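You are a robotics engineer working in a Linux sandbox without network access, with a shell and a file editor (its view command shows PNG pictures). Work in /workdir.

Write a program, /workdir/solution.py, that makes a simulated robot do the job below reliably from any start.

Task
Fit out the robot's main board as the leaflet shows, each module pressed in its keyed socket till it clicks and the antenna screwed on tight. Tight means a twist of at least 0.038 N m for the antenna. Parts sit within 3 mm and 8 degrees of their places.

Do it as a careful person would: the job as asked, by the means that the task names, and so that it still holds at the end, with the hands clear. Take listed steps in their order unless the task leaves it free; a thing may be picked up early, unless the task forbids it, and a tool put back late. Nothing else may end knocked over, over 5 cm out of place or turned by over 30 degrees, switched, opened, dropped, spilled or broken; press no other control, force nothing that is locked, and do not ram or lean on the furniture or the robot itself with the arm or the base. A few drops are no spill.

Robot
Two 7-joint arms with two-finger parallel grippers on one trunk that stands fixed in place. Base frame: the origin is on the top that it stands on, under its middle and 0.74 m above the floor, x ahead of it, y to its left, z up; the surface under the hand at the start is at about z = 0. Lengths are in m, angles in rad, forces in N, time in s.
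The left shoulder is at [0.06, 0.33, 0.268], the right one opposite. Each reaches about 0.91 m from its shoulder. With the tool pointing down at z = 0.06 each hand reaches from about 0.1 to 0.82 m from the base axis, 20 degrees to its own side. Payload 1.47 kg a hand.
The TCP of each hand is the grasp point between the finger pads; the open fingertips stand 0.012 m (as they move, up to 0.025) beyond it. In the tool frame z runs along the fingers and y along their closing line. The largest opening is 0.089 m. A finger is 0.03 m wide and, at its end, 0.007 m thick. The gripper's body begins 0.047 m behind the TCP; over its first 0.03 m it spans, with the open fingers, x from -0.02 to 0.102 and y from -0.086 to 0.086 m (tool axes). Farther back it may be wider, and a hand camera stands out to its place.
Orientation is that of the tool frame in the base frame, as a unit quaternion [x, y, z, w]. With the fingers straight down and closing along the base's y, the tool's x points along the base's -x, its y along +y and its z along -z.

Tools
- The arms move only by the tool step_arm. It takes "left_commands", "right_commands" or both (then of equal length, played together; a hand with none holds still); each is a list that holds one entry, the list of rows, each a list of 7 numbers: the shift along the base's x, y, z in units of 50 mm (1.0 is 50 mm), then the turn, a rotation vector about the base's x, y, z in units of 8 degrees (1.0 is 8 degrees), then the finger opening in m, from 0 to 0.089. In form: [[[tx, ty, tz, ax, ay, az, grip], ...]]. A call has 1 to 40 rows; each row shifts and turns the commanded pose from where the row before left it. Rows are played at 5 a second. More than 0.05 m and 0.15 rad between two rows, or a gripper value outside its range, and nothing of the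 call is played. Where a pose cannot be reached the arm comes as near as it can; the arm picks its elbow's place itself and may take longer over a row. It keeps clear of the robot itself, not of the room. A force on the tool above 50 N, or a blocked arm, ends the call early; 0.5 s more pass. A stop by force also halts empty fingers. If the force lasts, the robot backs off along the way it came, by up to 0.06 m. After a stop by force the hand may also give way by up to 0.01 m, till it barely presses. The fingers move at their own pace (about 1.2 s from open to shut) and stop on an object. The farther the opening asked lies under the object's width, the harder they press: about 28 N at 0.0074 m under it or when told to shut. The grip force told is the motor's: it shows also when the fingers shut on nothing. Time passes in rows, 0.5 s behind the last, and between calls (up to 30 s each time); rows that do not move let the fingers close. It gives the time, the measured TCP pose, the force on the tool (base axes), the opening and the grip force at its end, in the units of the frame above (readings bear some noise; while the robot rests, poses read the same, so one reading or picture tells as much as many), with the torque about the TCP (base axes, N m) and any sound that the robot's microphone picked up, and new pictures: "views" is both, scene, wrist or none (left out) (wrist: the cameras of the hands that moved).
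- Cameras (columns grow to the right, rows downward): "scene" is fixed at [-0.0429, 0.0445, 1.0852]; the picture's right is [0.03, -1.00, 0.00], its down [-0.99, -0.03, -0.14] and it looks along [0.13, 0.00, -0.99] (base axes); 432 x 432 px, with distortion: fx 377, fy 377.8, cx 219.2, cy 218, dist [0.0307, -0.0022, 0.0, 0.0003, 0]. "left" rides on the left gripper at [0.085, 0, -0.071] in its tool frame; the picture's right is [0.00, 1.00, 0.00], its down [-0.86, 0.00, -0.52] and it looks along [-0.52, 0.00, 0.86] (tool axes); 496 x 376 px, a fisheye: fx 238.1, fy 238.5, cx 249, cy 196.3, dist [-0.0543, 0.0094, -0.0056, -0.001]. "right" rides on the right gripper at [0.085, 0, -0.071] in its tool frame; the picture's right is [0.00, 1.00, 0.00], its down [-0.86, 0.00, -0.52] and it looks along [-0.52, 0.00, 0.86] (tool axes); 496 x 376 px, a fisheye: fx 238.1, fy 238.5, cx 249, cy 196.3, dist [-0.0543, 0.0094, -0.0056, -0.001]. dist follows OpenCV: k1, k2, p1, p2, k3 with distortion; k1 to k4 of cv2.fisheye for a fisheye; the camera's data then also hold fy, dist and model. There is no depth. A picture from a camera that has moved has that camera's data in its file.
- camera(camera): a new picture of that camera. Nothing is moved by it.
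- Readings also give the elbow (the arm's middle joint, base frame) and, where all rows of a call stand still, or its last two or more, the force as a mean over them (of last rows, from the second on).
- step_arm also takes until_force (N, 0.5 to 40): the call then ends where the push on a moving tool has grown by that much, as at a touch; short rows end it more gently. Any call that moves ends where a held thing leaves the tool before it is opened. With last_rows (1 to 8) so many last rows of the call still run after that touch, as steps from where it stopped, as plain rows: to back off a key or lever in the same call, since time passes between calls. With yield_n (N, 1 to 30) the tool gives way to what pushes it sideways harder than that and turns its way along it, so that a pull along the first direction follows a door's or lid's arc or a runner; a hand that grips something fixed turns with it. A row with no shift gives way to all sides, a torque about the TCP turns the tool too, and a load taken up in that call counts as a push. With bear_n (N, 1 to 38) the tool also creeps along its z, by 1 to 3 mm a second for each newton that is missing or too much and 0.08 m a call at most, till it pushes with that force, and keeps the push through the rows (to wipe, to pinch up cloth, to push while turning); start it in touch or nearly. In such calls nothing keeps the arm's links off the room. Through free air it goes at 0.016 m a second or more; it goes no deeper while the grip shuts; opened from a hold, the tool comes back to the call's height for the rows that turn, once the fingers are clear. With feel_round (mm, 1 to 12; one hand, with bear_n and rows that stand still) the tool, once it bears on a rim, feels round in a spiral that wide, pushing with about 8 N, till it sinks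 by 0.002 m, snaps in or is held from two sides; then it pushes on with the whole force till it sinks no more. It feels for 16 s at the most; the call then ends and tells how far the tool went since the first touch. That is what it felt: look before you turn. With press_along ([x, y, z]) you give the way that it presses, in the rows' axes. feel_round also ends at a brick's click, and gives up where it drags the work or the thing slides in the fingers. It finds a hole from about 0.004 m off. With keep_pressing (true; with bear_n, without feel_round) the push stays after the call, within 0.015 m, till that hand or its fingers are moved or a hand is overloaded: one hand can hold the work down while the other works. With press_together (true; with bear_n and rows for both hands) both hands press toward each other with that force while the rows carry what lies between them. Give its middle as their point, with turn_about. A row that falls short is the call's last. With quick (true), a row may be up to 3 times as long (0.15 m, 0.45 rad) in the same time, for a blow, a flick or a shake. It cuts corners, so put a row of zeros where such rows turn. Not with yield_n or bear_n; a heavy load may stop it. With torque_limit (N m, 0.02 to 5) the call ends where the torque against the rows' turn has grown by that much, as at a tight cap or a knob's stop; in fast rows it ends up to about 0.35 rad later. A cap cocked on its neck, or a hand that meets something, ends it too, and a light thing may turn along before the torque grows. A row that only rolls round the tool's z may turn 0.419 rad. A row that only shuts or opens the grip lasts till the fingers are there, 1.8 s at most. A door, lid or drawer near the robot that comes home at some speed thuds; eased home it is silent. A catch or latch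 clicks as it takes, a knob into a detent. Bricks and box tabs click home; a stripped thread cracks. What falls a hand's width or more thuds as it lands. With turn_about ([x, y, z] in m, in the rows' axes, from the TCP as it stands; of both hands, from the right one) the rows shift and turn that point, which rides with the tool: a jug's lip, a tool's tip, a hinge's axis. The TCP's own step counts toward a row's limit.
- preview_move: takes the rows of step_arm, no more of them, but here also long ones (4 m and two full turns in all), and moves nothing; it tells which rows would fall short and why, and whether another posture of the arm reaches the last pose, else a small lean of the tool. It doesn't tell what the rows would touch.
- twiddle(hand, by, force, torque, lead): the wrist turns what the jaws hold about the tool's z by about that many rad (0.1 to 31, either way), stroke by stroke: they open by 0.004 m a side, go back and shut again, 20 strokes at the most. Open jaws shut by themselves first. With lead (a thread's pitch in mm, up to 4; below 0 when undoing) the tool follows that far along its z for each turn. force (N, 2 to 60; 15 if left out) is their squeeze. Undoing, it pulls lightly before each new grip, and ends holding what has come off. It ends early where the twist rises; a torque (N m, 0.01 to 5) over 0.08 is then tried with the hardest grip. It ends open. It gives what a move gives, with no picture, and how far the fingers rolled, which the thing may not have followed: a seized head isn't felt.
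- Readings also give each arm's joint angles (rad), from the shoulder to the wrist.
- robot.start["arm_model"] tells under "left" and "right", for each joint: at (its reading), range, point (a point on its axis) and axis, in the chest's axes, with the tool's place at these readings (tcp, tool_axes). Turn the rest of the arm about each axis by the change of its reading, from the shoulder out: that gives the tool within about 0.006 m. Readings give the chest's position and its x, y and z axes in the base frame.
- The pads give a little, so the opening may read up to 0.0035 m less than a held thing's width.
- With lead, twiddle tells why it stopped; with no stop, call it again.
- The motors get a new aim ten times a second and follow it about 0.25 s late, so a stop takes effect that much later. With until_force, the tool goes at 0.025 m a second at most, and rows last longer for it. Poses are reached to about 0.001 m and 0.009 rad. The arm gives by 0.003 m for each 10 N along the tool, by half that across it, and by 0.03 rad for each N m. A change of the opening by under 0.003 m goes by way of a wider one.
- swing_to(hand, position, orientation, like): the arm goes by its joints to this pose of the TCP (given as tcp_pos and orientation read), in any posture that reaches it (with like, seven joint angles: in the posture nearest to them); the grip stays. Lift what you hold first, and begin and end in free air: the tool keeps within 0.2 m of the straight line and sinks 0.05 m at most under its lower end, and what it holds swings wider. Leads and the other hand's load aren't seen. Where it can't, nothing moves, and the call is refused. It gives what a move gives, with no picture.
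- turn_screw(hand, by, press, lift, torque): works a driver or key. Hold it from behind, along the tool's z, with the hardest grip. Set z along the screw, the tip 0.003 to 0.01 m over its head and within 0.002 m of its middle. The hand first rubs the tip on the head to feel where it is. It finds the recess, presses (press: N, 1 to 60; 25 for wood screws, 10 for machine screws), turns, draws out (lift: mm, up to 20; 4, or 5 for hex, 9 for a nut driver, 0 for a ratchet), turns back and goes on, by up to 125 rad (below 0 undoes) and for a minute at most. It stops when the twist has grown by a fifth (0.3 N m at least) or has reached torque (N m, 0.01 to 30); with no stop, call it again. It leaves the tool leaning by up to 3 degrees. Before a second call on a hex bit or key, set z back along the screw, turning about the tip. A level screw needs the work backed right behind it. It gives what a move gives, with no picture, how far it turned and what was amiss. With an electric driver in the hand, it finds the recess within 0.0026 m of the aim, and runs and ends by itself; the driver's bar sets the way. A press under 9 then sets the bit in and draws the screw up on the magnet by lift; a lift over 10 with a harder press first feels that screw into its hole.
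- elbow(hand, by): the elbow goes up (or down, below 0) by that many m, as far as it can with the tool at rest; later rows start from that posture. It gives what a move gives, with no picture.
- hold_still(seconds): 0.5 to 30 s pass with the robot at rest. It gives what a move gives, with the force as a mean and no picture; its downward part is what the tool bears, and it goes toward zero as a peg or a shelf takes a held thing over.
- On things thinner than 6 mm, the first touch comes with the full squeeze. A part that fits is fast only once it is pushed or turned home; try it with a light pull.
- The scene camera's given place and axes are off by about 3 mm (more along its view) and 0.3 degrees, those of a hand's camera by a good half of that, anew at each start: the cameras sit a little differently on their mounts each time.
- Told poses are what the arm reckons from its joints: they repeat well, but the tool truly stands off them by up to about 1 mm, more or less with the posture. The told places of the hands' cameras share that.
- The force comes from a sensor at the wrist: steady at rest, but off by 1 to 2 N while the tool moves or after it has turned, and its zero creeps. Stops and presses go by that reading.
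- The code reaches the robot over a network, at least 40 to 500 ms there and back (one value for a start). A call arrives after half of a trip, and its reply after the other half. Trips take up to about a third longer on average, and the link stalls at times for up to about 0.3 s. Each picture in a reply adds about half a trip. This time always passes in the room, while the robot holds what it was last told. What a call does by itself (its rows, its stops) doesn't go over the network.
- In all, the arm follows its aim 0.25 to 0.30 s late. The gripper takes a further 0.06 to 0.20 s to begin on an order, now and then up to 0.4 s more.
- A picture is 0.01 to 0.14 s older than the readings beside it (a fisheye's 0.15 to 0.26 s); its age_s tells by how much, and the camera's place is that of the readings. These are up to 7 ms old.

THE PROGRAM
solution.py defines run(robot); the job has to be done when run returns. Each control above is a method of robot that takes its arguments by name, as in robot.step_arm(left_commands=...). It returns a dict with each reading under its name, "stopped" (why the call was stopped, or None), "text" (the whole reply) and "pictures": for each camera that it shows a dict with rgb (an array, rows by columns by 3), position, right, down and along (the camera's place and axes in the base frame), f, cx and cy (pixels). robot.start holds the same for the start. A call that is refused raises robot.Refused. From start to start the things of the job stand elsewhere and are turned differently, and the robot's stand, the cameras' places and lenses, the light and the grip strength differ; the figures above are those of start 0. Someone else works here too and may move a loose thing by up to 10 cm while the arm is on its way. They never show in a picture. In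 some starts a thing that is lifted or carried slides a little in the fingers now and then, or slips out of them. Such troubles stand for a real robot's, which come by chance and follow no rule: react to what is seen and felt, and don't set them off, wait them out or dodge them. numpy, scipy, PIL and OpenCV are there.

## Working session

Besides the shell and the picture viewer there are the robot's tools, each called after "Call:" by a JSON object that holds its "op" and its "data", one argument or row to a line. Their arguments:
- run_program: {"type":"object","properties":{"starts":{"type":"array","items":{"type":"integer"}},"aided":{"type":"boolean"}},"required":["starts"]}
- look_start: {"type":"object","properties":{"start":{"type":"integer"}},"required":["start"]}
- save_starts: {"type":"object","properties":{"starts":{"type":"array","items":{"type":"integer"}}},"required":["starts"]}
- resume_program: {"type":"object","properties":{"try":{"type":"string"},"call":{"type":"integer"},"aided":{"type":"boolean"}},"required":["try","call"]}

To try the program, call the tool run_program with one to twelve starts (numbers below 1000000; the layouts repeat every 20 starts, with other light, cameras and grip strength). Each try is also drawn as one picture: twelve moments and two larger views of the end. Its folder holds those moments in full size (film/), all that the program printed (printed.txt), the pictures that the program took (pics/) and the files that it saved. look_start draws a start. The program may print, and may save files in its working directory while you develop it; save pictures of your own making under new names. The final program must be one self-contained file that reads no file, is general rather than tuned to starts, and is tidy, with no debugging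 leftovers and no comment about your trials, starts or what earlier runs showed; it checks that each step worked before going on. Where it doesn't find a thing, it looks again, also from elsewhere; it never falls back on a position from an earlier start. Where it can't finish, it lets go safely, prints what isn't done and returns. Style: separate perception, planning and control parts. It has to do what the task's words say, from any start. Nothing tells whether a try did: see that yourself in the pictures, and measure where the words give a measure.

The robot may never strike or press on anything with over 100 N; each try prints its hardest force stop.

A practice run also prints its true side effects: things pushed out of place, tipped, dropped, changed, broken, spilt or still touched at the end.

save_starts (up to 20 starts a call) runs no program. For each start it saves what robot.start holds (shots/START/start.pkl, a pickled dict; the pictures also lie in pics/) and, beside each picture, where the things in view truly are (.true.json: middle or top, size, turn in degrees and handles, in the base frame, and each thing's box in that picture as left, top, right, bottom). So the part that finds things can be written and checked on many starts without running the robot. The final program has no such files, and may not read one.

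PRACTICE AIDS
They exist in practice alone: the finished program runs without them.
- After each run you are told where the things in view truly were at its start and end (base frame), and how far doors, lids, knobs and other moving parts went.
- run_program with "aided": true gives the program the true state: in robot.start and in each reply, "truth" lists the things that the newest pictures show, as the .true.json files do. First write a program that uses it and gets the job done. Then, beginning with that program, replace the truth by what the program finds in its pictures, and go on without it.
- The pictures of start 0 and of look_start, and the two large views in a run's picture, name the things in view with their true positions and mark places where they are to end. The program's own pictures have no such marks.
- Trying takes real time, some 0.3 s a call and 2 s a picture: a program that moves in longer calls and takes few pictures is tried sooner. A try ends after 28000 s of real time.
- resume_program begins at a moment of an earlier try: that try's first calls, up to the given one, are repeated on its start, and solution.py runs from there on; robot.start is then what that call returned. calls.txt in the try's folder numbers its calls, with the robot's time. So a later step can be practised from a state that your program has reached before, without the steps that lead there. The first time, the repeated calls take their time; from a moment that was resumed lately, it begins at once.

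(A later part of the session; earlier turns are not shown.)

```bash
cd /workdir; cat src/78_scout.py src/80_handler.py src/90_job.py
```

```text
# ======================================================================================
# Control: looking for things
# ======================================================================================

CLOSE, MIDDLING, WIDE, HIGH = 0.12, 0.18, 0.26, 0.42
GOOD_FIT, SURE_LEAD, POOR_AGREEMENT = 2.4, 350, 1.0


class Scout:
    """Takes the pictures that the world is built from, and keeps it up to date."""

    def __init__(self, rig):
        self.rig, self.world = rig, rig.world
        self.trails = []

    def views_of_places(self, places, distance, earlier=()):
        views = [self.rig.look_at(np.asarray(place, float), distance, earlier) for place in places]
        return [view for view in views if view]

    def views_around(self, spot, distance, count):
        views = []
        for _ in range(count):
            views += self.views_of_places([spot], distance, views)
        return views

    def find_furniture(self):
        """Find the bench and the leaflet from high up."""
        world, (left, right) = self.world, self.rig.arms
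        self.rig.rise()
        views = [left.view, right.view]
        for x in (0.35, 0.5, 0.2):
            views += filter(None, [self.rig.look_at(np.array([x, y, 0]), HIGH, arms=[arm])
                                   for y, arm in ((-0.2, right), (0.0, right), (0.2, left))])
            world.bench = world.bench or find_bench(world, views)
            world.leaflet = world.leaflet or find_leaflet(world, views)
            if world.bench and world.leaflet:
                world.parts.append(Part(ANTENNA, world.bench @ Pose(p=ANTENNA_PIN)))
                return
        raise GiveUp('the main board and the leaflet were not found')

    def sweep(self, lengths, widths, distance):
        """Pictures along the bench, in its frame, beginning on the side of the arm that is out."""
        places = [self.world.bench(np.array([x, y, 0])) for i, x in enumerate(lengths) for y in widths[::(-1) ** i]]
        hand = (self.rig.at_hand or self.rig.arms[0]).tool.p
        return self.views_of_places(places[::1 if norm(places[0] - hand) < norm(places[-1] - hand) else -1], distance)

    def survey(self):
        """Look over the bench and all round it."""
        views = self.sweep((-0.34, -0.12, 0.12, 0.34), (-0.15, 0.15), WIDE)
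        self.world.table = find_table(self.world, views)
        self.take_in(views)
        self.world.bench = track_bench(self.world, views_of(self.world.bench.p, views, 4), self.world.bench.p, 0.12)

    def take_in(self, views):
        """Find missing parts in the views, and look closer at what else stands out in them."""
        leads = find_parts(self.world, views)
        if self.world.missing():
            leads = find_parts(self.world, views)
        for spot in leads[:5]:
            if self.world.missing() and Obstacles(self.world.part_blocks()).distances(spot).min() > 0.006:
                find_parts(self.world, self.views_around(spot, 0.15, 3))

    def search(self, thorough):
        """Look for missing parts: where they were last, then round the bench, then farther out."""
        while self.trails and self.world.missing():
            self.take_in(self.views_around(self.trails.pop(), MIDDLING + 0.03, 3))
        self.trails = []
        sweeps = [((-0.42, -0.22, 0.0, 0.22, 0.42), (-0.22, 0.0, 0.2), WIDE - 0.03),
                  ((-0.6, -0.45, -0.3, -0.15, 0.0, 0.15, 0.3, 0.45, 0.6), (-0.32, -0.12, 0.1, 0.3), MIDDLING)]
        for sweep in sweeps[:1 + thorough]:
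            if self.world.missing():
                views = self.sweep(*sweep)
                self.world.table = find_table(self.world, views)
                self.take_in(views)

    def lose(self, part, last_seen=None):
        self.world.parts.remove(part)
        self.trails.append((part.middle if last_seen is None else last_seen) * (1, 1, 0) + 0.015 * Z)

    def notice(self, view, but=None):
        """Mark the loose parts that a view shows to be gone from their places. Returns whether there are any."""
        for part in self.world.loose():
            if part is not but and part.false_alarms < 2 and norm(part.middle - view.camera.p) < 0.3:
                score = agreement(self.world, part, view)
                trace('notice', part.kind.name, part.middle, score) if score is not None and score < 2 else None #DEV
                part.suspect |= score is not None and score < POOR_AGREEMENT / 2
        return any(part.suspect for part in self.world.loose() if part is not but)

    def examine(self, part):
        """Look at a part from several sides till its pose is beyond doubt. If it is gone, it is given up as lost."""
        world, views, misses, before = self.world, [], 0, part.middle
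        for _ in range(6):
            view = self.rig.look_at(part.middle, CLOSE, views, part)
            if view is None:
                break
            views.append(view)
            if len(views) < 2:
                continue
            fit, part.lead = fit_part(world, part.kind, part.middle, views[-3:], [part], part.pose)
            scores = [agreement(world, Part(part.kind, fit.pose), view, [part]) for view in views[-3:]]
            trace('examine', part.kind.name, 'q %.1f lead %.0f' % (fit.quality, part.lead), scores, compare(part.kind, fit.pose)) #DEV
            if fit.quality < GOOD_FIT or any(score is not None and score < POOR_AGREEMENT for score in scores):
                misses, views = misses + 1, views[-1:]
                if misses == 2:
                    self.lose(part)
                    return False
                continue
            part.pose, part.views, part.doubt = fit.pose, views[-3:], 0.5 * MM
            if part.lead > SURE_LEAD or part.kind is ANTENNA:
                break
        part.false_alarms += part.suspect and norm(part.middle - before) < 3 * MM
        part.suspect = False
        for view in views[-2:]:
            self.notice(view, part)
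        return True

    def sharpen_neighbours(self, part):
        """The close views of a part also tell better where its neighbours are."""
        for other in self.world.loose():
            if other.doubt > MM and not other.suspect and norm(other.middle - part.middle) < 0.09:
                views = views_of(other.middle, part.views, 3, self.world.things([other]))
                if len(views) > 1:
                    fit, _ = fit_part(self.world, other.kind, other.middle, views, [other], other.pose)
                    if fit.quality > GOOD_FIT + 0.5:
                        other.pose, other.doubt = fit.pose, 0.8 * MM
# ======================================================================================
# Control: handling the parts
# ======================================================================================

PLACE_SHIFT, PLACE_TURN = 3 * MM, 8 * DEG
FAST, EASY, GENTLE = 5 * MM, 1.5 * MM, 0.6 * MM
TIGHT, TIGHTENING, THREAD_PITCH = 0.038, 0.06, 0.7


def near(kind, pose, other, shift, turn):
    """Whether two poses of a part are as good as the same."""
    return norm(pose(kind.shape.middle) - other(kind.shape.middle)) < shift and (
        angle_between(pose.R[:, 2], other.R[:, 2]) if kind is ANTENNA else pose.angle_to(other)) < turn


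class Handler:
    """Picks parts up, puts them down, presses them home and screws the antenna on."""

    def __init__(self, rig, scout):
        self.rig, self.scout, self.world = rig, scout, rig.world

    def sight(self, arm, part):
        """Check in the newest picture that a resting part is still there, and take its pose from it."""
        pose = track_part(self.world, part, arm.view)
        score = agreement(self.world, Part(part.kind, pose), arm.view, [part])
        trace('sight', part.kind.name, score, offset(part.pose, pose, part.kind.shape), compare(part.kind, pose)) #DEV
        if not near(part.kind, pose, part.pose, 3.5 * MM, 5 * DEG) or score is not None and score < POOR_AGREEMENT:
            part.suspect = True
            raise Setback(f'the {part.kind.name} is not as it was seen before')
        part.pose = pose

    def sight_held(self, arm):
        """Take from the newest picture how the part sits in the fingers. Returns whether it sits as before."""
        part, grasp = arm.held.part, arm.held.grasp
        before, fit = part.pose, track_held(self.world, part, arm.view, grasp.grip)
        part.pose, arm.held.grasp = fit.pose, Grasp(fit.pose.inverse @ arm.tool, grasp.grip)
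        trace('sight_held', part.kind.name, 'q %.1f' % fit.quality, compare(part.kind, fit.pose)) #DEV
        return near(part.kind, fit.pose, before, 2 * MM, 3 * DEG)

    def reach_round(self, arm, part, grasp, way_out):
        """From just outside, bring the open fingers round a resting part."""
        self.sight(arm, part)
        if self.scout.notice(arm.view, part):
            raise Setback('something nearby has moved')
        goal = part.pose @ grasp.tool
        try:
            for _ in range(2):
                stages = [(goal.shifted(unit(way_out) * max(0.0, min(left, (arm.tool.p - goal.p) @ unit(way_out)))), pace)
                          for left, pace in ((1.0, FAST), (4 * MM, FAST), (0.0, EASY))]
                if not arm.creep(stages, 7, look=True) or norm(arm.tool.p - goal.p) < 1.2 * MM:
                    return self.sight(arm, part)
            raise Setback(f'the fingers met something on their way to the {part.kind.name}')
        except Setback:
            arm.slide(way_out)
            raise

    def pick(self, part, pick):
        """Take hold of a part and lift it. Returns False if there is no route to it."""
        arm, grip, way_out = self.rig.arm_with(pick.arm), pick.grasp.grip, pick.access.way_out
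        trace('PICK', part.kind.name, arm.name, 'moves', pick.moves, 'axis', grip.axis, 'tilt %.0f' % (tilt_of(pick.access.tool) / DEG), 'opening', pick.access.opening, 'tcp', pick.access.tool.p) #DEV
        if not self.rig.approach(arm, pick.access):
            return False
        self.reach_round(arm, part, pick.grasp, way_out)
        arm.set_opening(0.0)
        part.views = []
        if not -4 * MM < arm.width - grip.width < 2 * MM:
            part.suspect, width = True, arm.width
            arm.set_opening(pick.access.opening)
            arm.slide(way_out)
            raise Setback(f'the fingers shut to {width / MM:.0f} mm on the {part.kind.name}, not as planned')
        arm.held = Hold(part, squeezed(Grasp(part.pose.inverse @ arm.tool, grip)))
        arm.slide(way_out, look=True)
        self.sight_held(arm)
        return True

    def release(self, arm, access):
        """Open the fingers, draw back and take a picture."""
        arm.held = None
        arm.set_opening(access.opening)
        arm.slide(access.way_out, look=True)

    def bring(self, arm, drop):
        """Carry the held part to just short of a drop. Returns False if there is no route."""
        trace('DROP', arm.held.part.kind.name, 'seat', drop.seat, 'tilt %.0f' % (tilt_of(drop.access.tool) / DEG), 'part tilt %.0f' % (angle_between(drop.pose.R[:, 2], Z) / DEG), drop.pose.p) #DEV
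        if not self.rig.approach(arm, drop.access):
            return False
        if not self.sight_held(arm):
            raise Setback(f'the {arm.held.part.kind.name} has slid in the fingers')
        return True

    def lower(self, arm, pose, brisk, beyond, force):
        """Lower the held part toward a pose till it touches. Returns how far above the pose it then is."""
        goal = pose @ arm.held.grasp.tool
        height = arm.tool.p[2] - goal.p[2]
        stages = [(goal.shifted(Z * min(height, above)), pace)
                  for above, pace in ((1.0, FAST), (brisk + 3 * MM, FAST), (brisk, EASY), (-beyond, GENTLE))]
        arm.creep(stages, force)
        return arm.tool.p[2] - goal.p[2]

    def put_down(self, arm, drop):
        """Set the held part on the mat."""
        part = arm.held.part
        for _ in range(3):
            height = self.lower(arm, drop.pose, 2 * MM, 3 * MM, 2.5)
            trace('put down at height %.1f' % (height / MM), truth_of(arm)) #DEV
            if height < 2 * MM:
                break
        else:
            self.world.hazards.append(Block(drop.pose, (0.03, 0.03, height + 0.01)))
            arm.slide(drop.access.way_out)
            raise Setback(f'something is in the way where the {part.kind.name} was to be put down')
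        arm.press(1.5)
        self.release(arm, drop.access)
        part.pose, part.doubt, part.suspect = drop.pose, 2 * MM, True
        trace('after release', compare(part.kind, part.pose), agreement(self.world, part, arm.view)) #DEV

    def push_home(self, arm, seat, spiral):
        """Feel the held part into its socket and press. Returns whether it is home."""
        kind = arm.held.part.kind
        depth = PLUG_LENGTH
        self.lower(arm, seat, depth + 1.5 * MM, MM, 3)
        heard = arm.reply['text']
        for options in (dict(force=15, feel_round=spiral), dict(force=25), dict(force=36)):
            heard += arm.press(**options)['text']
            height = (seat.inverse @ arm.held.part.pose).p[2]
            trace('pressed', options, 'height %.1f' % (height / MM), 'side', (seat.inverse @ arm.held.part.pose).p[:2] / MM, 'snap' in heard, truth_of(arm)) #DEV
            if 'snap' in heard or height > depth - 2 * MM:
                break
        return 'snap' in heard and height < 2.5 * MM

    def set_on_post(self, arm, seat, spiral):
        """Feel the held antenna onto its post, where it sits above its thread. Returns whether it is on."""
        self.lower(arm, seat, PLUG_LENGTH + 1.5 * MM, 0.0, 2)
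        arm.press(5, feel_round=spiral - 1)
        trace('antenna', (seat.inverse @ arm.held.part.pose).p / MM, truth_of(arm)) #DEV
        return (seat.inverse @ arm.held.part.pose).p[2] < 4 * MM

    def seat(self, arm, drop):
        """Put the held part into its seat, and check that it is there."""
        world, part = self.world, arm.held.part
        on_bench = world.bench.inverse @ drop.pose
        insert = self.set_on_post if part.kind is ANTENNA else self.push_home
        for spiral in (3, 4, 5):
            bench = track_bench(world, [arm.view], drop.pose.p, 0.06)
            trace('bench', offset(world.bench @ on_bench, bench @ on_bench, part.kind.shape)) #DEV
            if insert(arm, bench @ on_bench, spiral):
                break
            arm.slide(drop.access.way_out, look=True)
            if not self.sight_held(arm):
                raise Setback(f'the {part.kind.name} has slid in the fingers')
        else:
            part.failures += 1
            arm.held.doubtful = True
            raise Setback(f'the {part.kind.name} does not go into its socket')
        self.release(arm, drop.access)
        part.pose, part.doubt = drop.pose.shifted(Z * 2 * MM * (part.kind is ANTENNA)), 0.5 * MM
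        if not self.sits(part, [arm.view]) and not self.sits(part, self.scout.views_around(part.middle, CLOSE, 2)):
            part.suspect = True
            raise Setback(f'the {part.kind.name} is not in its place')
        part.seat = drop.seat

    def sits(self, part, views):
        """Whether the views show a part where it should be on the board."""
        if not views:
            return False
        bench = track_bench(self.world, views, part.middle, 0.06)
        place = bench @ self.world.bench.inverse @ part.pose
        sightings = sightings_of(self.world, part.kind, part.middle, views, [part])
        fit = as_seen(part.kind.shape, place, sightings, Belief(place, (2 * MM,) * 3, (3 * DEG,) * 3))
        trace('sits', part.kind.name, 'q %.1f area %d' % (fit.quality, fit.area), offset(place, fit.pose, part.kind.shape), compare(part.kind, fit.pose)) #DEV
        return fit.quality > POOR_AGREEMENT and near(part.kind, fit.pose, place, PLACE_SHIFT, PLACE_TURN)

    def tighten(self, antenna):
        """Screw the antenna down on its post. Returns whether it has come tight."""
        for kinematics, grasp, access in plan_screwing(self.world, antenna):
            arm = self.rig.arm_with(kinematics)
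            if self.rig.approach(arm, access):
                break
        else:
            raise Setback('no hand can get at the antenna')
        self.reach_round(arm, antenna, grasp, access.way_out)
        stops = 0
        for _ in range(8):
            reply = arm.read(arm.robot.twiddle(hand=arm.name, by=2 * math.pi, force=15, torque=TIGHTENING,
                                               lead=THREAD_PITCH))
            trace('twiddle', truth_of(arm)) #DEV
            stops = stops + 1 if 'rose to the torque' in reply['text'] else 0
            if stops == 2:
                break
        arm.set_opening(access.opening)
        arm.slide(access.way_out, look=True)
        return stops == 2
# ======================================================================================
# Control: the job
# ======================================================================================

ROUNDS_PER_PART = 16


class Job:
    """Works through the leaflet. Each round looks at how things stand, and does the next thing."""

    def __init__(self, robot):
        self.rig = Rig(robot)
        self.world = self.rig.world
        self.scout = Scout(self.rig)
        self.handler = Handler(self.rig, self.scout)
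        self.surveyed = self.tight = False
        self.searches = 0

    @property
    def step(self):
        """The first kind of part of which not all are in their seats."""
        return next((kind for kind in STEPS if self.world.free_seats(kind)), None)

    @property
    def holder(self):
        return next((arm for arm in self.rig.arms if arm.held), None)

    def planner(self, part):
        return Planner(self.world, part, self.rig.at_hand and self.rig.at_hand.kinematics)

    def do(self):
        rounds, seated = 0, len(self.world.seated())
        while not self.tight:
            if len(self.world.seated()) > seated:
                rounds, seated = 0, len(self.world.seated())
            if rounds == ROUNDS_PER_PART + 8 * (not seated):
                raise GiveUp('too many tries at the same step')
            rounds += 1
            checkpoint(self) #DEV
            try:
                self.advance()
            except (Setback, self.rig.arms[0].robot.Refused) as setback:
                print(f'Setback: {setback}.')
                trace('SETBACK', setback) #DEV
                self.recover()

    def advance(self):
        world = self.world
        suspects = [part for part in world.loose() if part.suspect]
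        if not world.leaflet or not world.bench:
            self.scout.find_furniture()
        elif not self.surveyed:
            self.scout.survey()
            self.surveyed = True
            if world.missing():
                self.scout.search(thorough=False)
            trace('survey', [kind.name for kind in world.missing()], *['\n     %s %s' % (p.kind.name, compare(p.kind, p.pose)) for p in world.parts]) #DEV
        elif self.holder:
            self.deliver(self.holder)
        elif suspects:
            self.scout.examine(suspects[0])
        elif self.scout.trails:
            self.scout.search(thorough=False)
        elif not self.step:
            self.tight = self.handler.tighten(next(part for part in world.parts if part.kind is ANTENNA))
        elif world.loose(self.step):
            self.fetch(self.step)
        else:
            self.search_again()

    def search_again(self):
        """A part that is due is missing. Search widely; the second time, doubt all that was found before."""
        self.searches += 1
        if self.searches > 3:
            raise GiveUp(f'a {self.step.name} was not found')
        if self.searches > 1:
            self.world.parts = [part for part in self.world.parts if part.seat is not None or part.kind is ANTENNA]
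            self.scout.survey()
        self.scout.search(thorough=True)

    def fetch(self, kind):
        """Pick up a part of that kind, or else move a neighbour out of its way."""
        hand = (self.rig.at_hand or self.rig.arms[0]).tool.p
        parts = sorted(self.world.loose(kind), key=lambda part: (
            part.failures, not part.views or part.doubt > MM, part.pose.R[2, 2] < 0.9, norm(part.middle - hand)))
        part = parts[0]
        if not self.know(part):
            return
        if not self.pick(part, range(1, MOST_MOVES + 1)):
            part.failures += 1
            if all(other.failures for other in parts):
                self.make_room(part)

    def know(self, part):
        """See to it that a part's pose is known well. Returns False if something else needs looking at first."""
        if (part.doubt > 0.5 * MM or not part.views) and not self.scout.examine(part):
            return False
        self.scout.sharpen_neighbours(part)
        return not any(other.suspect for other in self.world.loose())

    def pick(self, part, move_counts):
        picks = itertools.islice(self.planner(part).plans(move_counts), 8)
        return any(self.handler.pick(part, pick) for pick in picks)

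    def make_room(self, part):
        neighbours = [other for other in self.world.loose()
                      if other is not part and norm(other.middle - part.middle) < 0.12]
        for other in sorted(neighbours, key=lambda other: norm(other.middle - part.middle)):
            if not self.know(other) or self.pick(other, (2, 3, 0)):
                return
        part.suspect = True
        raise Setback(f'there is no way to take hold of the {part.kind.name}')

    def deliver(self, arm):
        """Bring the held part to its seat if its turn has come and it is held fit for that; else put it down."""
        part = arm.held.part
        planner = self.planner(part)
        due = part.kind is self.step and not arm.held.doubtful
        for moves in (1, 2, 3, 4, 0)[not due:]:
            planner.effort = 0
            for drop in itertools.islice(planner.drops(arm.kinematics, arm.held.grasp, moves), 4):
                if self.handler.bring(arm, drop):
                    (self.handler.put_down if drop.seat is None else self.handler.seat)(arm, drop)
                    if part.seat is not None:
                        print(f'The {part.kind.name} is in its place.')
                    return
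        raise Setback(f'there is nowhere to bring the {part.kind.name}')

    def recover(self):
        """After a setback: a part that has left the fingers has to be looked for."""
        arm = self.holder
        if arm and arm.empty:
            self.scout.lose(arm.held.part, arm.tool.p)
            arm.held, arm.opening = None, 0.01

    def wind_up(self):
        """Let go safely, take the hands out of the way and tell what is left undone."""
        for _ in range(3):
            try:
                if self.holder:
                    self.holder.held.doubtful = True
                    self.deliver(self.holder)
                for arm in self.rig.arms:
                    self.rig.park(arm)
                break
            except (Setback, self.rig.arms[0].robot.Refused):
                self.recover()
        undone = [f'{len(self.world.free_seats(kind))} x {kind.name}' for kind in STEPS if self.world.free_seats(kind)]
        undone += ['tightening the antenna'] * (not self.tight)
        print(f"Not done: {', '.join(undone)}." if undone else 'The main board is fitted out.')


def run(robot):
    job = Job(robot)
    try:
        job.do()
    except GiveUp as reason:
        print(f'Giving up: {reason}.')
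    job.wind_up()
```

```bash
cd /workdir; cat build.py devwrap.py ed.py e2.py; cat train.py samples.py; cat devtruth.py t9.py ds.py
```

```text
"""build.py -> core.py (dev import); build.py dev -> also solution.py with tracing; build.py final -> clean solution.py"""
import glob,sys
src='\n\n'.join(open(f).read().rstrip('\n')+'\n' for f in sorted(glob.glob('/workdir/src/*.py')))
dev="import os; os.environ['OPENBLAS_NUM_THREADS']='1'\n"+src+open('/workdir/devwrap.py').read()
clean=''.join(l for l in src.splitlines(True) if not l.rstrip().endswith('#DEV'))
open('/workdir/core.py','w').write(dev); open('/workdir/clean.py','w').write(clean)
compile(clean,'clean','exec')
if 'dev' in sys.argv: open('/workdir/solution.py','w').write(dev)
if 'final' in sys.argv: open('/workdir/solution.py','w').write(clean)
print(clean.count('\n'),'lines')
if 'exp' in sys.argv:
    open('/workdir/solution.py','w').write(dev+open(sys.argv[2]).read()); open('/workdir/resume.txt','w').write('/workdir/runs/'+sys.argv[3])
if 'resume' in sys.argv:
    open('/workdir/solution.py','w').write(dev); open('/workdir/resume.txt','w').write('/workdir/runs/'+sys.argv[2])


# ---------------------------------------------------------------- development only
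import os, sys, time, pickle, traceback, types
np.set_printoptions(precision=4, suppress=True, linewidth=250, legacy='1.25')
class Dev: calls = 0; t = 0.0; truth = {}; last = []; out = None; t0 = time.time(); pic = 0
def trace(*a):
    def f(x):
        if isinstance(x, float): return '%.3g' % x
        if isinstance(x, list): return '[' + ' '.join(f(y) for y in x) + ']'
        return str(x)
    print('%4d %6.1f ' % (Dev.calls, Dev.t) + ' '.join(f(x) for x in a), file=Dev.out or sys.stdout, flush=True)
def offset(a, b, shape, axes=np.eye(3)):
    return '(mm %.1f %.1f %.1f deg %.1f %.1f %.1f)' % (*((b(shape.middle) - a(shape.middle)) @ axes / MM), *(rotation_vector(b.R @ a.R.T) @ axes / DEG))
def compare(kind, pose):
    m = pose(kind.shape.middle); s = 'at %.3f %.3f %.3f tilt %.0f' % (*m, angle_between(pose.R[:, 2], Z) / DEG)
    T = [t for t in Dev.last if t['name'] == kind.name and norm(m - t['centre']) < 0.03] or [t for t in Dev.truth.values() if t['name'] == kind.name]
    if not T: return s
    t = min(T, key=lambda t: norm(m - t['centre']))
    return s + ' TRUE-EST(%.1f %.1f %.1f tilt %s yaw %.1f)' % (*((t['centre'] - m) / MM), t['tilt'], wrap(t['yaw'] * DEG - pose.yaw) / DEG)
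def truth_of(arm): return 'F %s T %s' % (arm.reply.get(arm.name + '_mean force', arm.reply[arm.name + '_ft_force']), arm.reply[arm.name + '_torque'])
class Proxy:
    def __init__(s, robot): s.r = robot; s.start = robot.start; s.Refused = robot.Refused; s.note(robot.start)
    def note(s, d):
        Dev.t = d.get('time_s', Dev.t)
        if d.get('truth') and d.get('pictures'):
            Dev.last = d['truth']
            for t in d['truth']: Dev.truth[(t['name'], tuple(np.round(t['centre'], 2)))] = t
    def __getattr__(s, name):
        def call(**kw):
            Dev.calls += 1
            try: d = getattr(s.r, name)(**kw)
            except s.Refused as e: trace('  REFUSED', name, str(e)[:200]); raise
            s.note(d); hand = kw.get('hand') or ('left' if 'left_commands' in kw else 'right')
            extra = [l for l in d['text'].split('\n') if not re.match(r'(time_s|left_|right_|chest|views|pictures|truth|(left|right) joints allow|\s*$)', l)]
            extra = [l.split('; the commanded')[0].replace('the force on the tool changed by as much as was asked', 'force')[:230] for l in extra if 'pics/' not in l and 'every row is in reach' not in l]
            opts = {k: v for k, v in kw.items() if k in ('until_force', 'bear_n', 'feel_round', 'by', 'torque_limit')}
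            if name != 'preview_move' or extra:
                rows = len(kw[hand + '_commands'][0]) if hand + '_commands' in kw else ''
                trace('   .', name, hand[0], rows, opts or '', np.round(np.array(d.get(hand + '_tcp_pos', [0])) * 1000, 1), 'w', d.get(hand + '_gripper_width'), 'PIC' * bool(d.get('pictures')), extra or '')
            return d
        return call
def shared():
    S = {('kind', k.name): k for k in STEPS}; S.update({('grip', k.name, i): g for k in STEPS for i, g in enumerate(k.grips)})
    S.update({('class', n): c for n, c in globals().items() if isinstance(c, type) and c.__module__ == Pose.__module__}); return S
def save(obj, fn):
    ids = {id(v): k for k, v in shared().items()}
    class P(pickle.Pickler):
        def persistent_id(s, o):
            if isinstance(o, Proxy): return ('robot',)
            if isinstance(o, Lens): return ('lens', o.size, o.focal, o.centre, o.distortion)
            return ids.get(id(o))
        def reducer_override(s, o):
            if isinstance(o, View): return o.__reduce_ex__(4)[:2] + ({k: v for k, v in o.__dict__.items() if k not in ('rgb', 'cells')},)
            return NotImplemented
    with open(fn, 'wb') as f: P(f, 4).dump(obj)
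def restore(fn, robot=None):
    S = shared()
    class U(pickle.Unpickler):
        def persistent_load(s, k): return robot if k == ('robot',) else lens_of(*k[1:]) if k[0] == 'lens' else S[k]
    return U(open(fn, 'rb')).load()
def checkpoint(job):
    if Dev.out:
        trace('ROUND', job.step and job.step.name, 'real %.0f cpu %.0f' % (time.time() - Dev.t0, time.process_time()))
        save((job, Dev.calls, Dev.truth), 'ck_%04d.pkl' % Dev.calls)
def snapshot(name, *things):
    if Dev.out: save(things, 'snap_%04d_%s.pkl' % (Dev.calls, name))
plain_run = run
def run(robot):
    global Job
    Dev.out = open('trace.txt', 'w'); proxy = Proxy(robot)
    if robot.start['time_s'] > 0.5:
        job, Dev.calls, Dev.truth = restore(open('/workdir/resume.txt').read().strip(), proxy)
        real = Job; Job = lambda robot: job; globals()['Job_'] = real
        _shared = shared
        globals()['shared'] = lambda: {**{k: v for k, v in _shared().items() if k != ('class', 'Job_')}, ('class', 'Job'): real}
    try: plain_run(proxy)
    except Exception: traceback.print_exc(file=Dev.out); traceback.print_exc()
    print('sim %.0f real %.0f cpu %.0f calls %d' % (Dev.t, time.time() - Dev.t0, time.process_time(), Dev.calls))
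class F:
    def __init__(s,name):
        import glob; s.p=glob.glob('/workdir/src/%s*.py'%name)[0]; s.t=open(s.p).read()
    def rep(s,a,b,n=1):
        assert s.t.count(a)>=1,('missing',a[:80]); assert n==0 or s.t.count(a)==n,('count',s.t.count(a),a[:80]); s.t=s.t.replace(a,b); open(s.p,'w').write(s.t); return s
    def between(s,a,b,new):
        i=s.t.index(a); j=s.t.index(b,i+1) if b else len(s.t); s.t=s.t[:i]+new+s.t[j:]; open(s.p,'w').write(s.t); return s
    def add(s,new): s.t+=new; open(s.p,'w').write(s.t); return s

def plain_run(robot):
    job = Job(robot); W = job.world; H = job.handler
    part = min(W.loose(FUSE), key=lambda p: -p.middle[0])
    methods = [1.5, 0.6, 0.2, 1.5, 0.6, 0.2, 1.5, 0.6, 0.2]
    for i, method in enumerate(methods):
        job.scout.examine(part)
        P = job.planner(part)
        if part.pose.R[2, 2] > 0.9:
            K = job.rig.at_hand.kinematics; grip = FUSE.grips[1]; goal = FUSE.resting(-Z, 0, 0, 0); opts = []
            for R, K in itertools.product(tool_turns(grip), W.arms):
                if abs(math.acos(-R[2, 2]) - 45 * DEG) < 11 * DEG:
                    c, pick = P.best_hold(part.pose, 2, K, grip, R, goal)
                    if pick: opts.append((c - 5 * tilt_of(pick.access.tool), pick))
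            picks = [p for c, p in sorted(opts, key=lambda o: o[0])]
        else:
            picks = P.plans((2, 3))
        if not any(H.pick(part, p) for p in picks): print('no pick'); return
        arm = job.holder
        drop = next(d for m in (2, 3) for d in job.planner(part).drops(arm.kinematics, arm.held.grasp, m) if H.bring(arm, d))
        h = H.lower(arm, drop.pose, 2 * MM, 3 * MM, 2.0)
        trace('touch', method, h / MM, truth_of(arm))
        if method == 'lift': arm.step([[0, 0, 0.008, 0, 0, 0, 0]] + arm.rest(1))
        arm.step(arm.rest(3), look=True); trace('rest', truth_of(arm), compare(FUSE, part.pose))
        w = arm.width; arm.opening = w - method * MM; arm.step(arm.rest(4), look=True); trace('eased', arm.width, arm.reply[arm.name + '_grip_force'], truth_of(arm), compare(FUSE, part.pose))
        arm.held = None; arm.opening = drop.access.opening; arm.step(arm.rest(3), look=True); trace('open', truth_of(arm), compare(FUSE, part.pose))
        arm.slide(drop.access.way_out, look=True)
        part.pose, part.doubt = drop.pose, 2 * MM
        print(method, 'tool tilt %.0f' % (tilt_of(drop.access.tool) / DEG), 'h %.1f' % (h / MM), compare(FUSE, part.pose))
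from ds import *
from core import *
import core
NAMES='MAT WOOD FOAM BOARD PAPER WHITE BLACK GREEN LIME ORANGE PURPLE RED BLUE METAL FINS GOLD LABEL PRINT FINGER'.split()
K=dict(MAT=3,WOOD=3,FOAM=3,BOARD=4,PAPER=4,WHITE=3,BLACK=3,GREEN=4,LIME=4,ORANGE=3,PURPLE=3,RED=3,BLUE=3,METAL=3,FINS=3,GOLD=2,LABEL=2,PRINT=2,FINGER=2)
S={}
for f in sorted(glob.glob('samples*.pkl')):
    for c,v in pickle.load(open(f,'rb')).items(): S.setdefault(c,[]).append(v)
rng=np.random.default_rng(0); lines=[]; plots=[]
floor=np.array([0.12,0.026,0.026])
for c,n in enumerate(NAMES):
    rgb=np.vstack(S[c]); rgb=rgb[rng.permutation(len(rgb))[:15000]]; F=tints(rgb).astype(float); best=None
    for trial in range(5):
        k=K[n]; mu=F[rng.choice(len(F),k)]; sd=np.tile(F.std(0)+.02,(k,1)); w=np.ones(k)/k
        for it in range(50):
            P=w*np.exp(-(((F[:,None]-mu)/sd)**2).sum(2)/2)/sd.prod(1)/15.75
            tot=P.sum(1)+0.02; Rr=P/tot[:,None]; w=Rr.sum(0)+1e-9
            mu=Rr.T@F/w[:,None]; sd=np.sqrt(np.einsum('nk,nkd->kd',Rr,(F[:,None]-mu)**2)/w[:,None]+floor**2); w/=w.sum()
        ll=np.log(tot).mean()
        if best is None or ll>best[0]: best=(ll,w,mu,sd)
    ll,w,mu,sd=best; items=[]
    for j in np.argsort(-w):
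        if w[j]<0.015: continue
        g=mu[j,0]-(mu[j,1]+mu[j,2])/3; col=np.exp([g+mu[j,1],g,g+mu[j,2]])-10
        items.append('(%.2f, (%d, %d, %d), (%.2f, %.3f, %.3f))'%(w[j],*np.round(col),*(sd[j]*1.1)))
    head='    %s: ['%n; rows=[', '.join(items[i:i+2]) for i in range(0,len(items),2)]
    lines.append(head+(',\n'+' '*len(head)).join(rows)+'],')
    o=np.argsort(F[:1600,0]); im=bgr(np.clip(rgb[:1600][o],0,255).astype('u1').reshape(-1,20,3).transpose(1,0,2)) if len(F)>=1600 else np.zeros((20,80,3),'u1')
    im=cv2.resize(im,(400,80),interpolation=cv2.INTER_NEAREST); cv2.putText(im,'%s %d'%(n,len(F)),(3,14),0,.5,(255,255,255)); plots.append(im)
s=open('src/28_colours.py').read(); s=s[:s.index('PALETTE = {')]+'PALETTE = {\n'+'\n'.join(lines)+'\n}\n'; open('src/28_colours.py','w').write(s)
mont(plots,'v/a.png',1,4)
from ds import *
from core import *
from devtruth import *
rng=np.random.default_rng(0)
SAMP={c:[] for c in range(UNKNOWN)}
def add(rgb,lab,cap=150,only=None):
    inner=(lab==ndimage.minimum_filter(lab,3))&(lab==ndimage.maximum_filter(lab,3))
    inner|=(rng.random(lab.shape)<0.1)
    for c in np.unique(lab):
        if 0<=c<UNKNOWN and (only is None or c in only):
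            px=rgb[inner&(lab==c)]
            n=min(len(px)//(8 if c not in(GOLD,LABEL,PRINT,RED,PURPLE) else 2),cap*(6 if c==RED else 1))
            if n: SAMP[c].append(px[rng.choice(len(px),n,replace=False)])
for f,k,p,S,W in fits():
    for s in S:
        px,col=s.cover(k.shape,p); lab=np.full(s.cells.shape,-1); lab.ravel()[px]=col
        rgb=s.view.rgb[s.top:s.top+lab.shape[0],s.left:s.left+lab.shape[1]]
        if s.gain(px,col).mean()>1.5 if len(px) else False: add(rgb,lab,300)
for r in RUNS:
    D=load(r); W=world_of(D); calibrated(D); fill_world(W,D['truth'])
    cov=[(shape_of([Block(Pose(p=p.middle),[p.kind.shape.reach]*3,p.kind.shape.reach)]),Pose()) for p in W.parts]; W.parts=[]
    for l in D['log'][::2]:
        v=l['view']; s=Sighting(v,W.things()+v.hand+cov)
        if l['tag'] in('board','survey'):
            s0=Sighting(v,v.hand); b=refine(BENCH,W.bench,[s0],Belief(W.bench,(2*MM,)*3,(0.3*DEG,)*3),spans=(4,3,2)).shifted(s0.shift)
            s=Sighting(v,[(W.robot_shape,Pose()),(BENCH,b),(LEAFLET,W.leaflet)]+v.hand+cov)
        P=v.camera.p+(s.rays@v.camera.R.T)*s.depth[...,None]
        lab=np.where((s.depth>0)&((s.depth<0.3)|(s.colour==PAPER))&(P[...,0]>0)&((P[...,0]<0.52)|(s.colour==PAPER))&(np.abs(P[...,1])<0.5),s.colour,-1)
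        add(v.rgb,lab,120,None if l['tag'] in('board','survey') else (MAT,WOOD,FOAM,BOARD,PAPER,FINGER))
pickle.dump({c:np.vstack(v) for c,v in SAMP.items()},open('samples0.pkl','wb'))
from core import *
KINDS={k.name:k for k in STEPS}
def all_truth(start):
    import json,glob
    T={}
    for f in glob.glob(f'/workdir/shots/{start}/pics/*.true.json'):
        for t in json.load(open(f))['things']: T[(t['name'],tuple(t['centre']))]=t
    return list(T.values())
def part_from_truth(t):
    k=KINDS[t['name']]; R=rotation(Z*t['yaw']*DEG)
    c=np.array(t['centre'])
    if t['tilt']<20: return Part(k,Pose(R,c-R@k.shape.middle),doubt=0.002)
    return Part(k,Pose(R,c-R@k.shape.middle),doubt=0.015)
def fill_world(world,T):
    world.parts=[]
    for t in T:
        if t['name']=='leaflet':
            P=Pose.flat(t['centre'][0],t['centre'][1],t['yaw']*DEG); world.leaflet=P@Pose(p=(0,-0.0965,0))
        else: world.parts.append(part_from_truth(t))
        if t['name']=='antenna': world.bench=Pose.flat(t['centre'][0]+0.028,t['centre'][1]+0.299,-90*DEG)
from core import *
job,n,T=restore('runs/017_start9/ck_0109.pkl')
W=job.world; part=[p for p in W.loose(FUSE) if p.views][0]
t=time.time(); P=job.planner(part)
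for m in (1,2,3):
    t=time.time(); pick=next(P.plans([m]),None); print(m,pick and pick.access.tool.p,time.time()-t,P.effort)
arm=job.rig.arm_with(pick.arm); arm.opening=pick.access.opening; O=job.rig.obstacles(arm); K=arm.kinematics
print('q',arm.joints,'goal',K.posture(pick.access.outside), K.posture(pick.access.tool))
for pose in (pick.access.outside,pick.access.tool):
    q=K.posture(pose); print(K.forearm(q).clearance(O),K.forearm(q).clearance(P.obstacles[K]),arm.body.clearance(O,pose),K.ease(q))
t=time.time(); print(next(plan_routes(K,arm.joints,arm.tool,pick.access.outside,arm.body,O,K.line(pick.access.outside,pick.access.tool)),None) is not None,time.time()-t)
import os; os.environ['OPENBLAS_NUM_THREADS']='1'
import pickle,glob,numpy as np,cv2
from mont import mont
def load(run):
    return pickle.load(open(f'/workdir/runs/{run}/log.pkl','rb'))
RUNS=['016_start%d'%s for s in (1,2,5,6,7,10,11,15)]+['013_start0','013_start2']
def bgr(a): return np.ascontiguousarray(a[...,::-1])
def closeups(D):
    """{(i,name): (truth, [log entries])}"""
    from core import View
    out={}
    T=[t for t in D['truth'] if t['name']!='leaflet']
    for l in D['log']:
        if l['tag'].startswith('part'):
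            w=l['tag'].split(); i=int(w[1]); nm=' '.join(w[2:])
            t=T[i] if i<len(T) and T[i]['name']==nm else None
            if t is None: continue
            out.setdefault((i,nm),(t,[]))[1].append(l)
    return out
def crop(v,c,r=60,img=None):
    u=v.project(np.array(c)).astype(int)
    im=cv2.copyMakeBorder(bgr(v.rgb) if img is None else img,r+300,r+300,r+300,r+300,cv2.BORDER_CONSTANT)
    return im[u[1]+300:u[1]+300+2*r,u[0]+300:u[0]+300+2*r]
def overlay(s,shape,pose,r=None,scale=3,found=False,centre=None):
    from core import visible_edges,find_edges
    v=s.view; im=np.clip(bgr(v.rgb)*1.3,0,255).astype(np.uint8)
    c=pose(shape.middle) if centre is None else centre
    if r: 
        u,w,_=v.project(c); x0,y0=int(u)-r,int(w)-r
        im=cv2.warpAffine(im,np.float32([[1,0,-x0],[0,1,-y0]]),(2*r,2*r))
    else: x0=y0=0
    im=cv2.resize(im,None,fx=scale,fy=scale,interpolation=cv2.INTER_CUBIC)
    P,A,c1,c2=visible_edges(shape,pose,s)
    u,w,_=v.project(P+s.shift)
    for a,b in zip(u,w):
        x,y=int((a-x0+.5)*scale),int((b-y0+.5)*scale)
        if 0<=x<im.shape[1]-1 and 0<=y<im.shape[0]-1: im[y:y+2,x:x+2]=(0,255,255)
    return im
def world_of(D):
    from core import World,Kinematics,Pose
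    st=D['start']; ch=Pose(np.array(st['chest axes']).T,st['chest position'])
    return World([Kinematics(st["arm_model"][a],ch) for a in ('left','right')])
def calibrated(D):
    from core import View,mount_error
    E={a:np.median([mount_error(View(l['pic'],l['width'])) for l in [l for l in D['log'] if l['arm']==a][:5]],axis=0) for a in ('left','right')}
    for l in D['log']: l['view']=View(l['pic'],l['width'],E[l['arm']])
    return E
def fits():
    """yield (record, kind, pose, sightings, world)"""
    from core import View,Pose,Sighting,DEG
    from devtruth import KINDS
    F=pickle.load(open('/workdir/f1.pkl','rb'))+pickle.load(open('/workdir/f2.pkl','rb')); cur=None
    for f in F:
        if f['run']!=cur:
            cur=f['run']; D=load(RUNS[cur]); C=closeups(D); W=world_of(D)
            a=[t for t in D['truth'] if t['name']=='antenna'][0]
            W.bench=Pose.flat(a['centre'][0]+.028,a['centre'][1]+.299,-90*DEG)
        if not f['ok']: continue
        k=KINDS[f['name']]; p=Pose(f['R'],f['p']); S=[]
        for l,sh in zip(C[(f['i'],f['name'])][1],f['shifts']):
            v=View(l['pic'],l['width'],f['E'][l['arm']]); s=Sighting(v,W.things()+v.hand,p(k.shape.middle),k.shape.reach+0.02); s.shift=sh; S.append(s)
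        yield f,k,p,S,W
```

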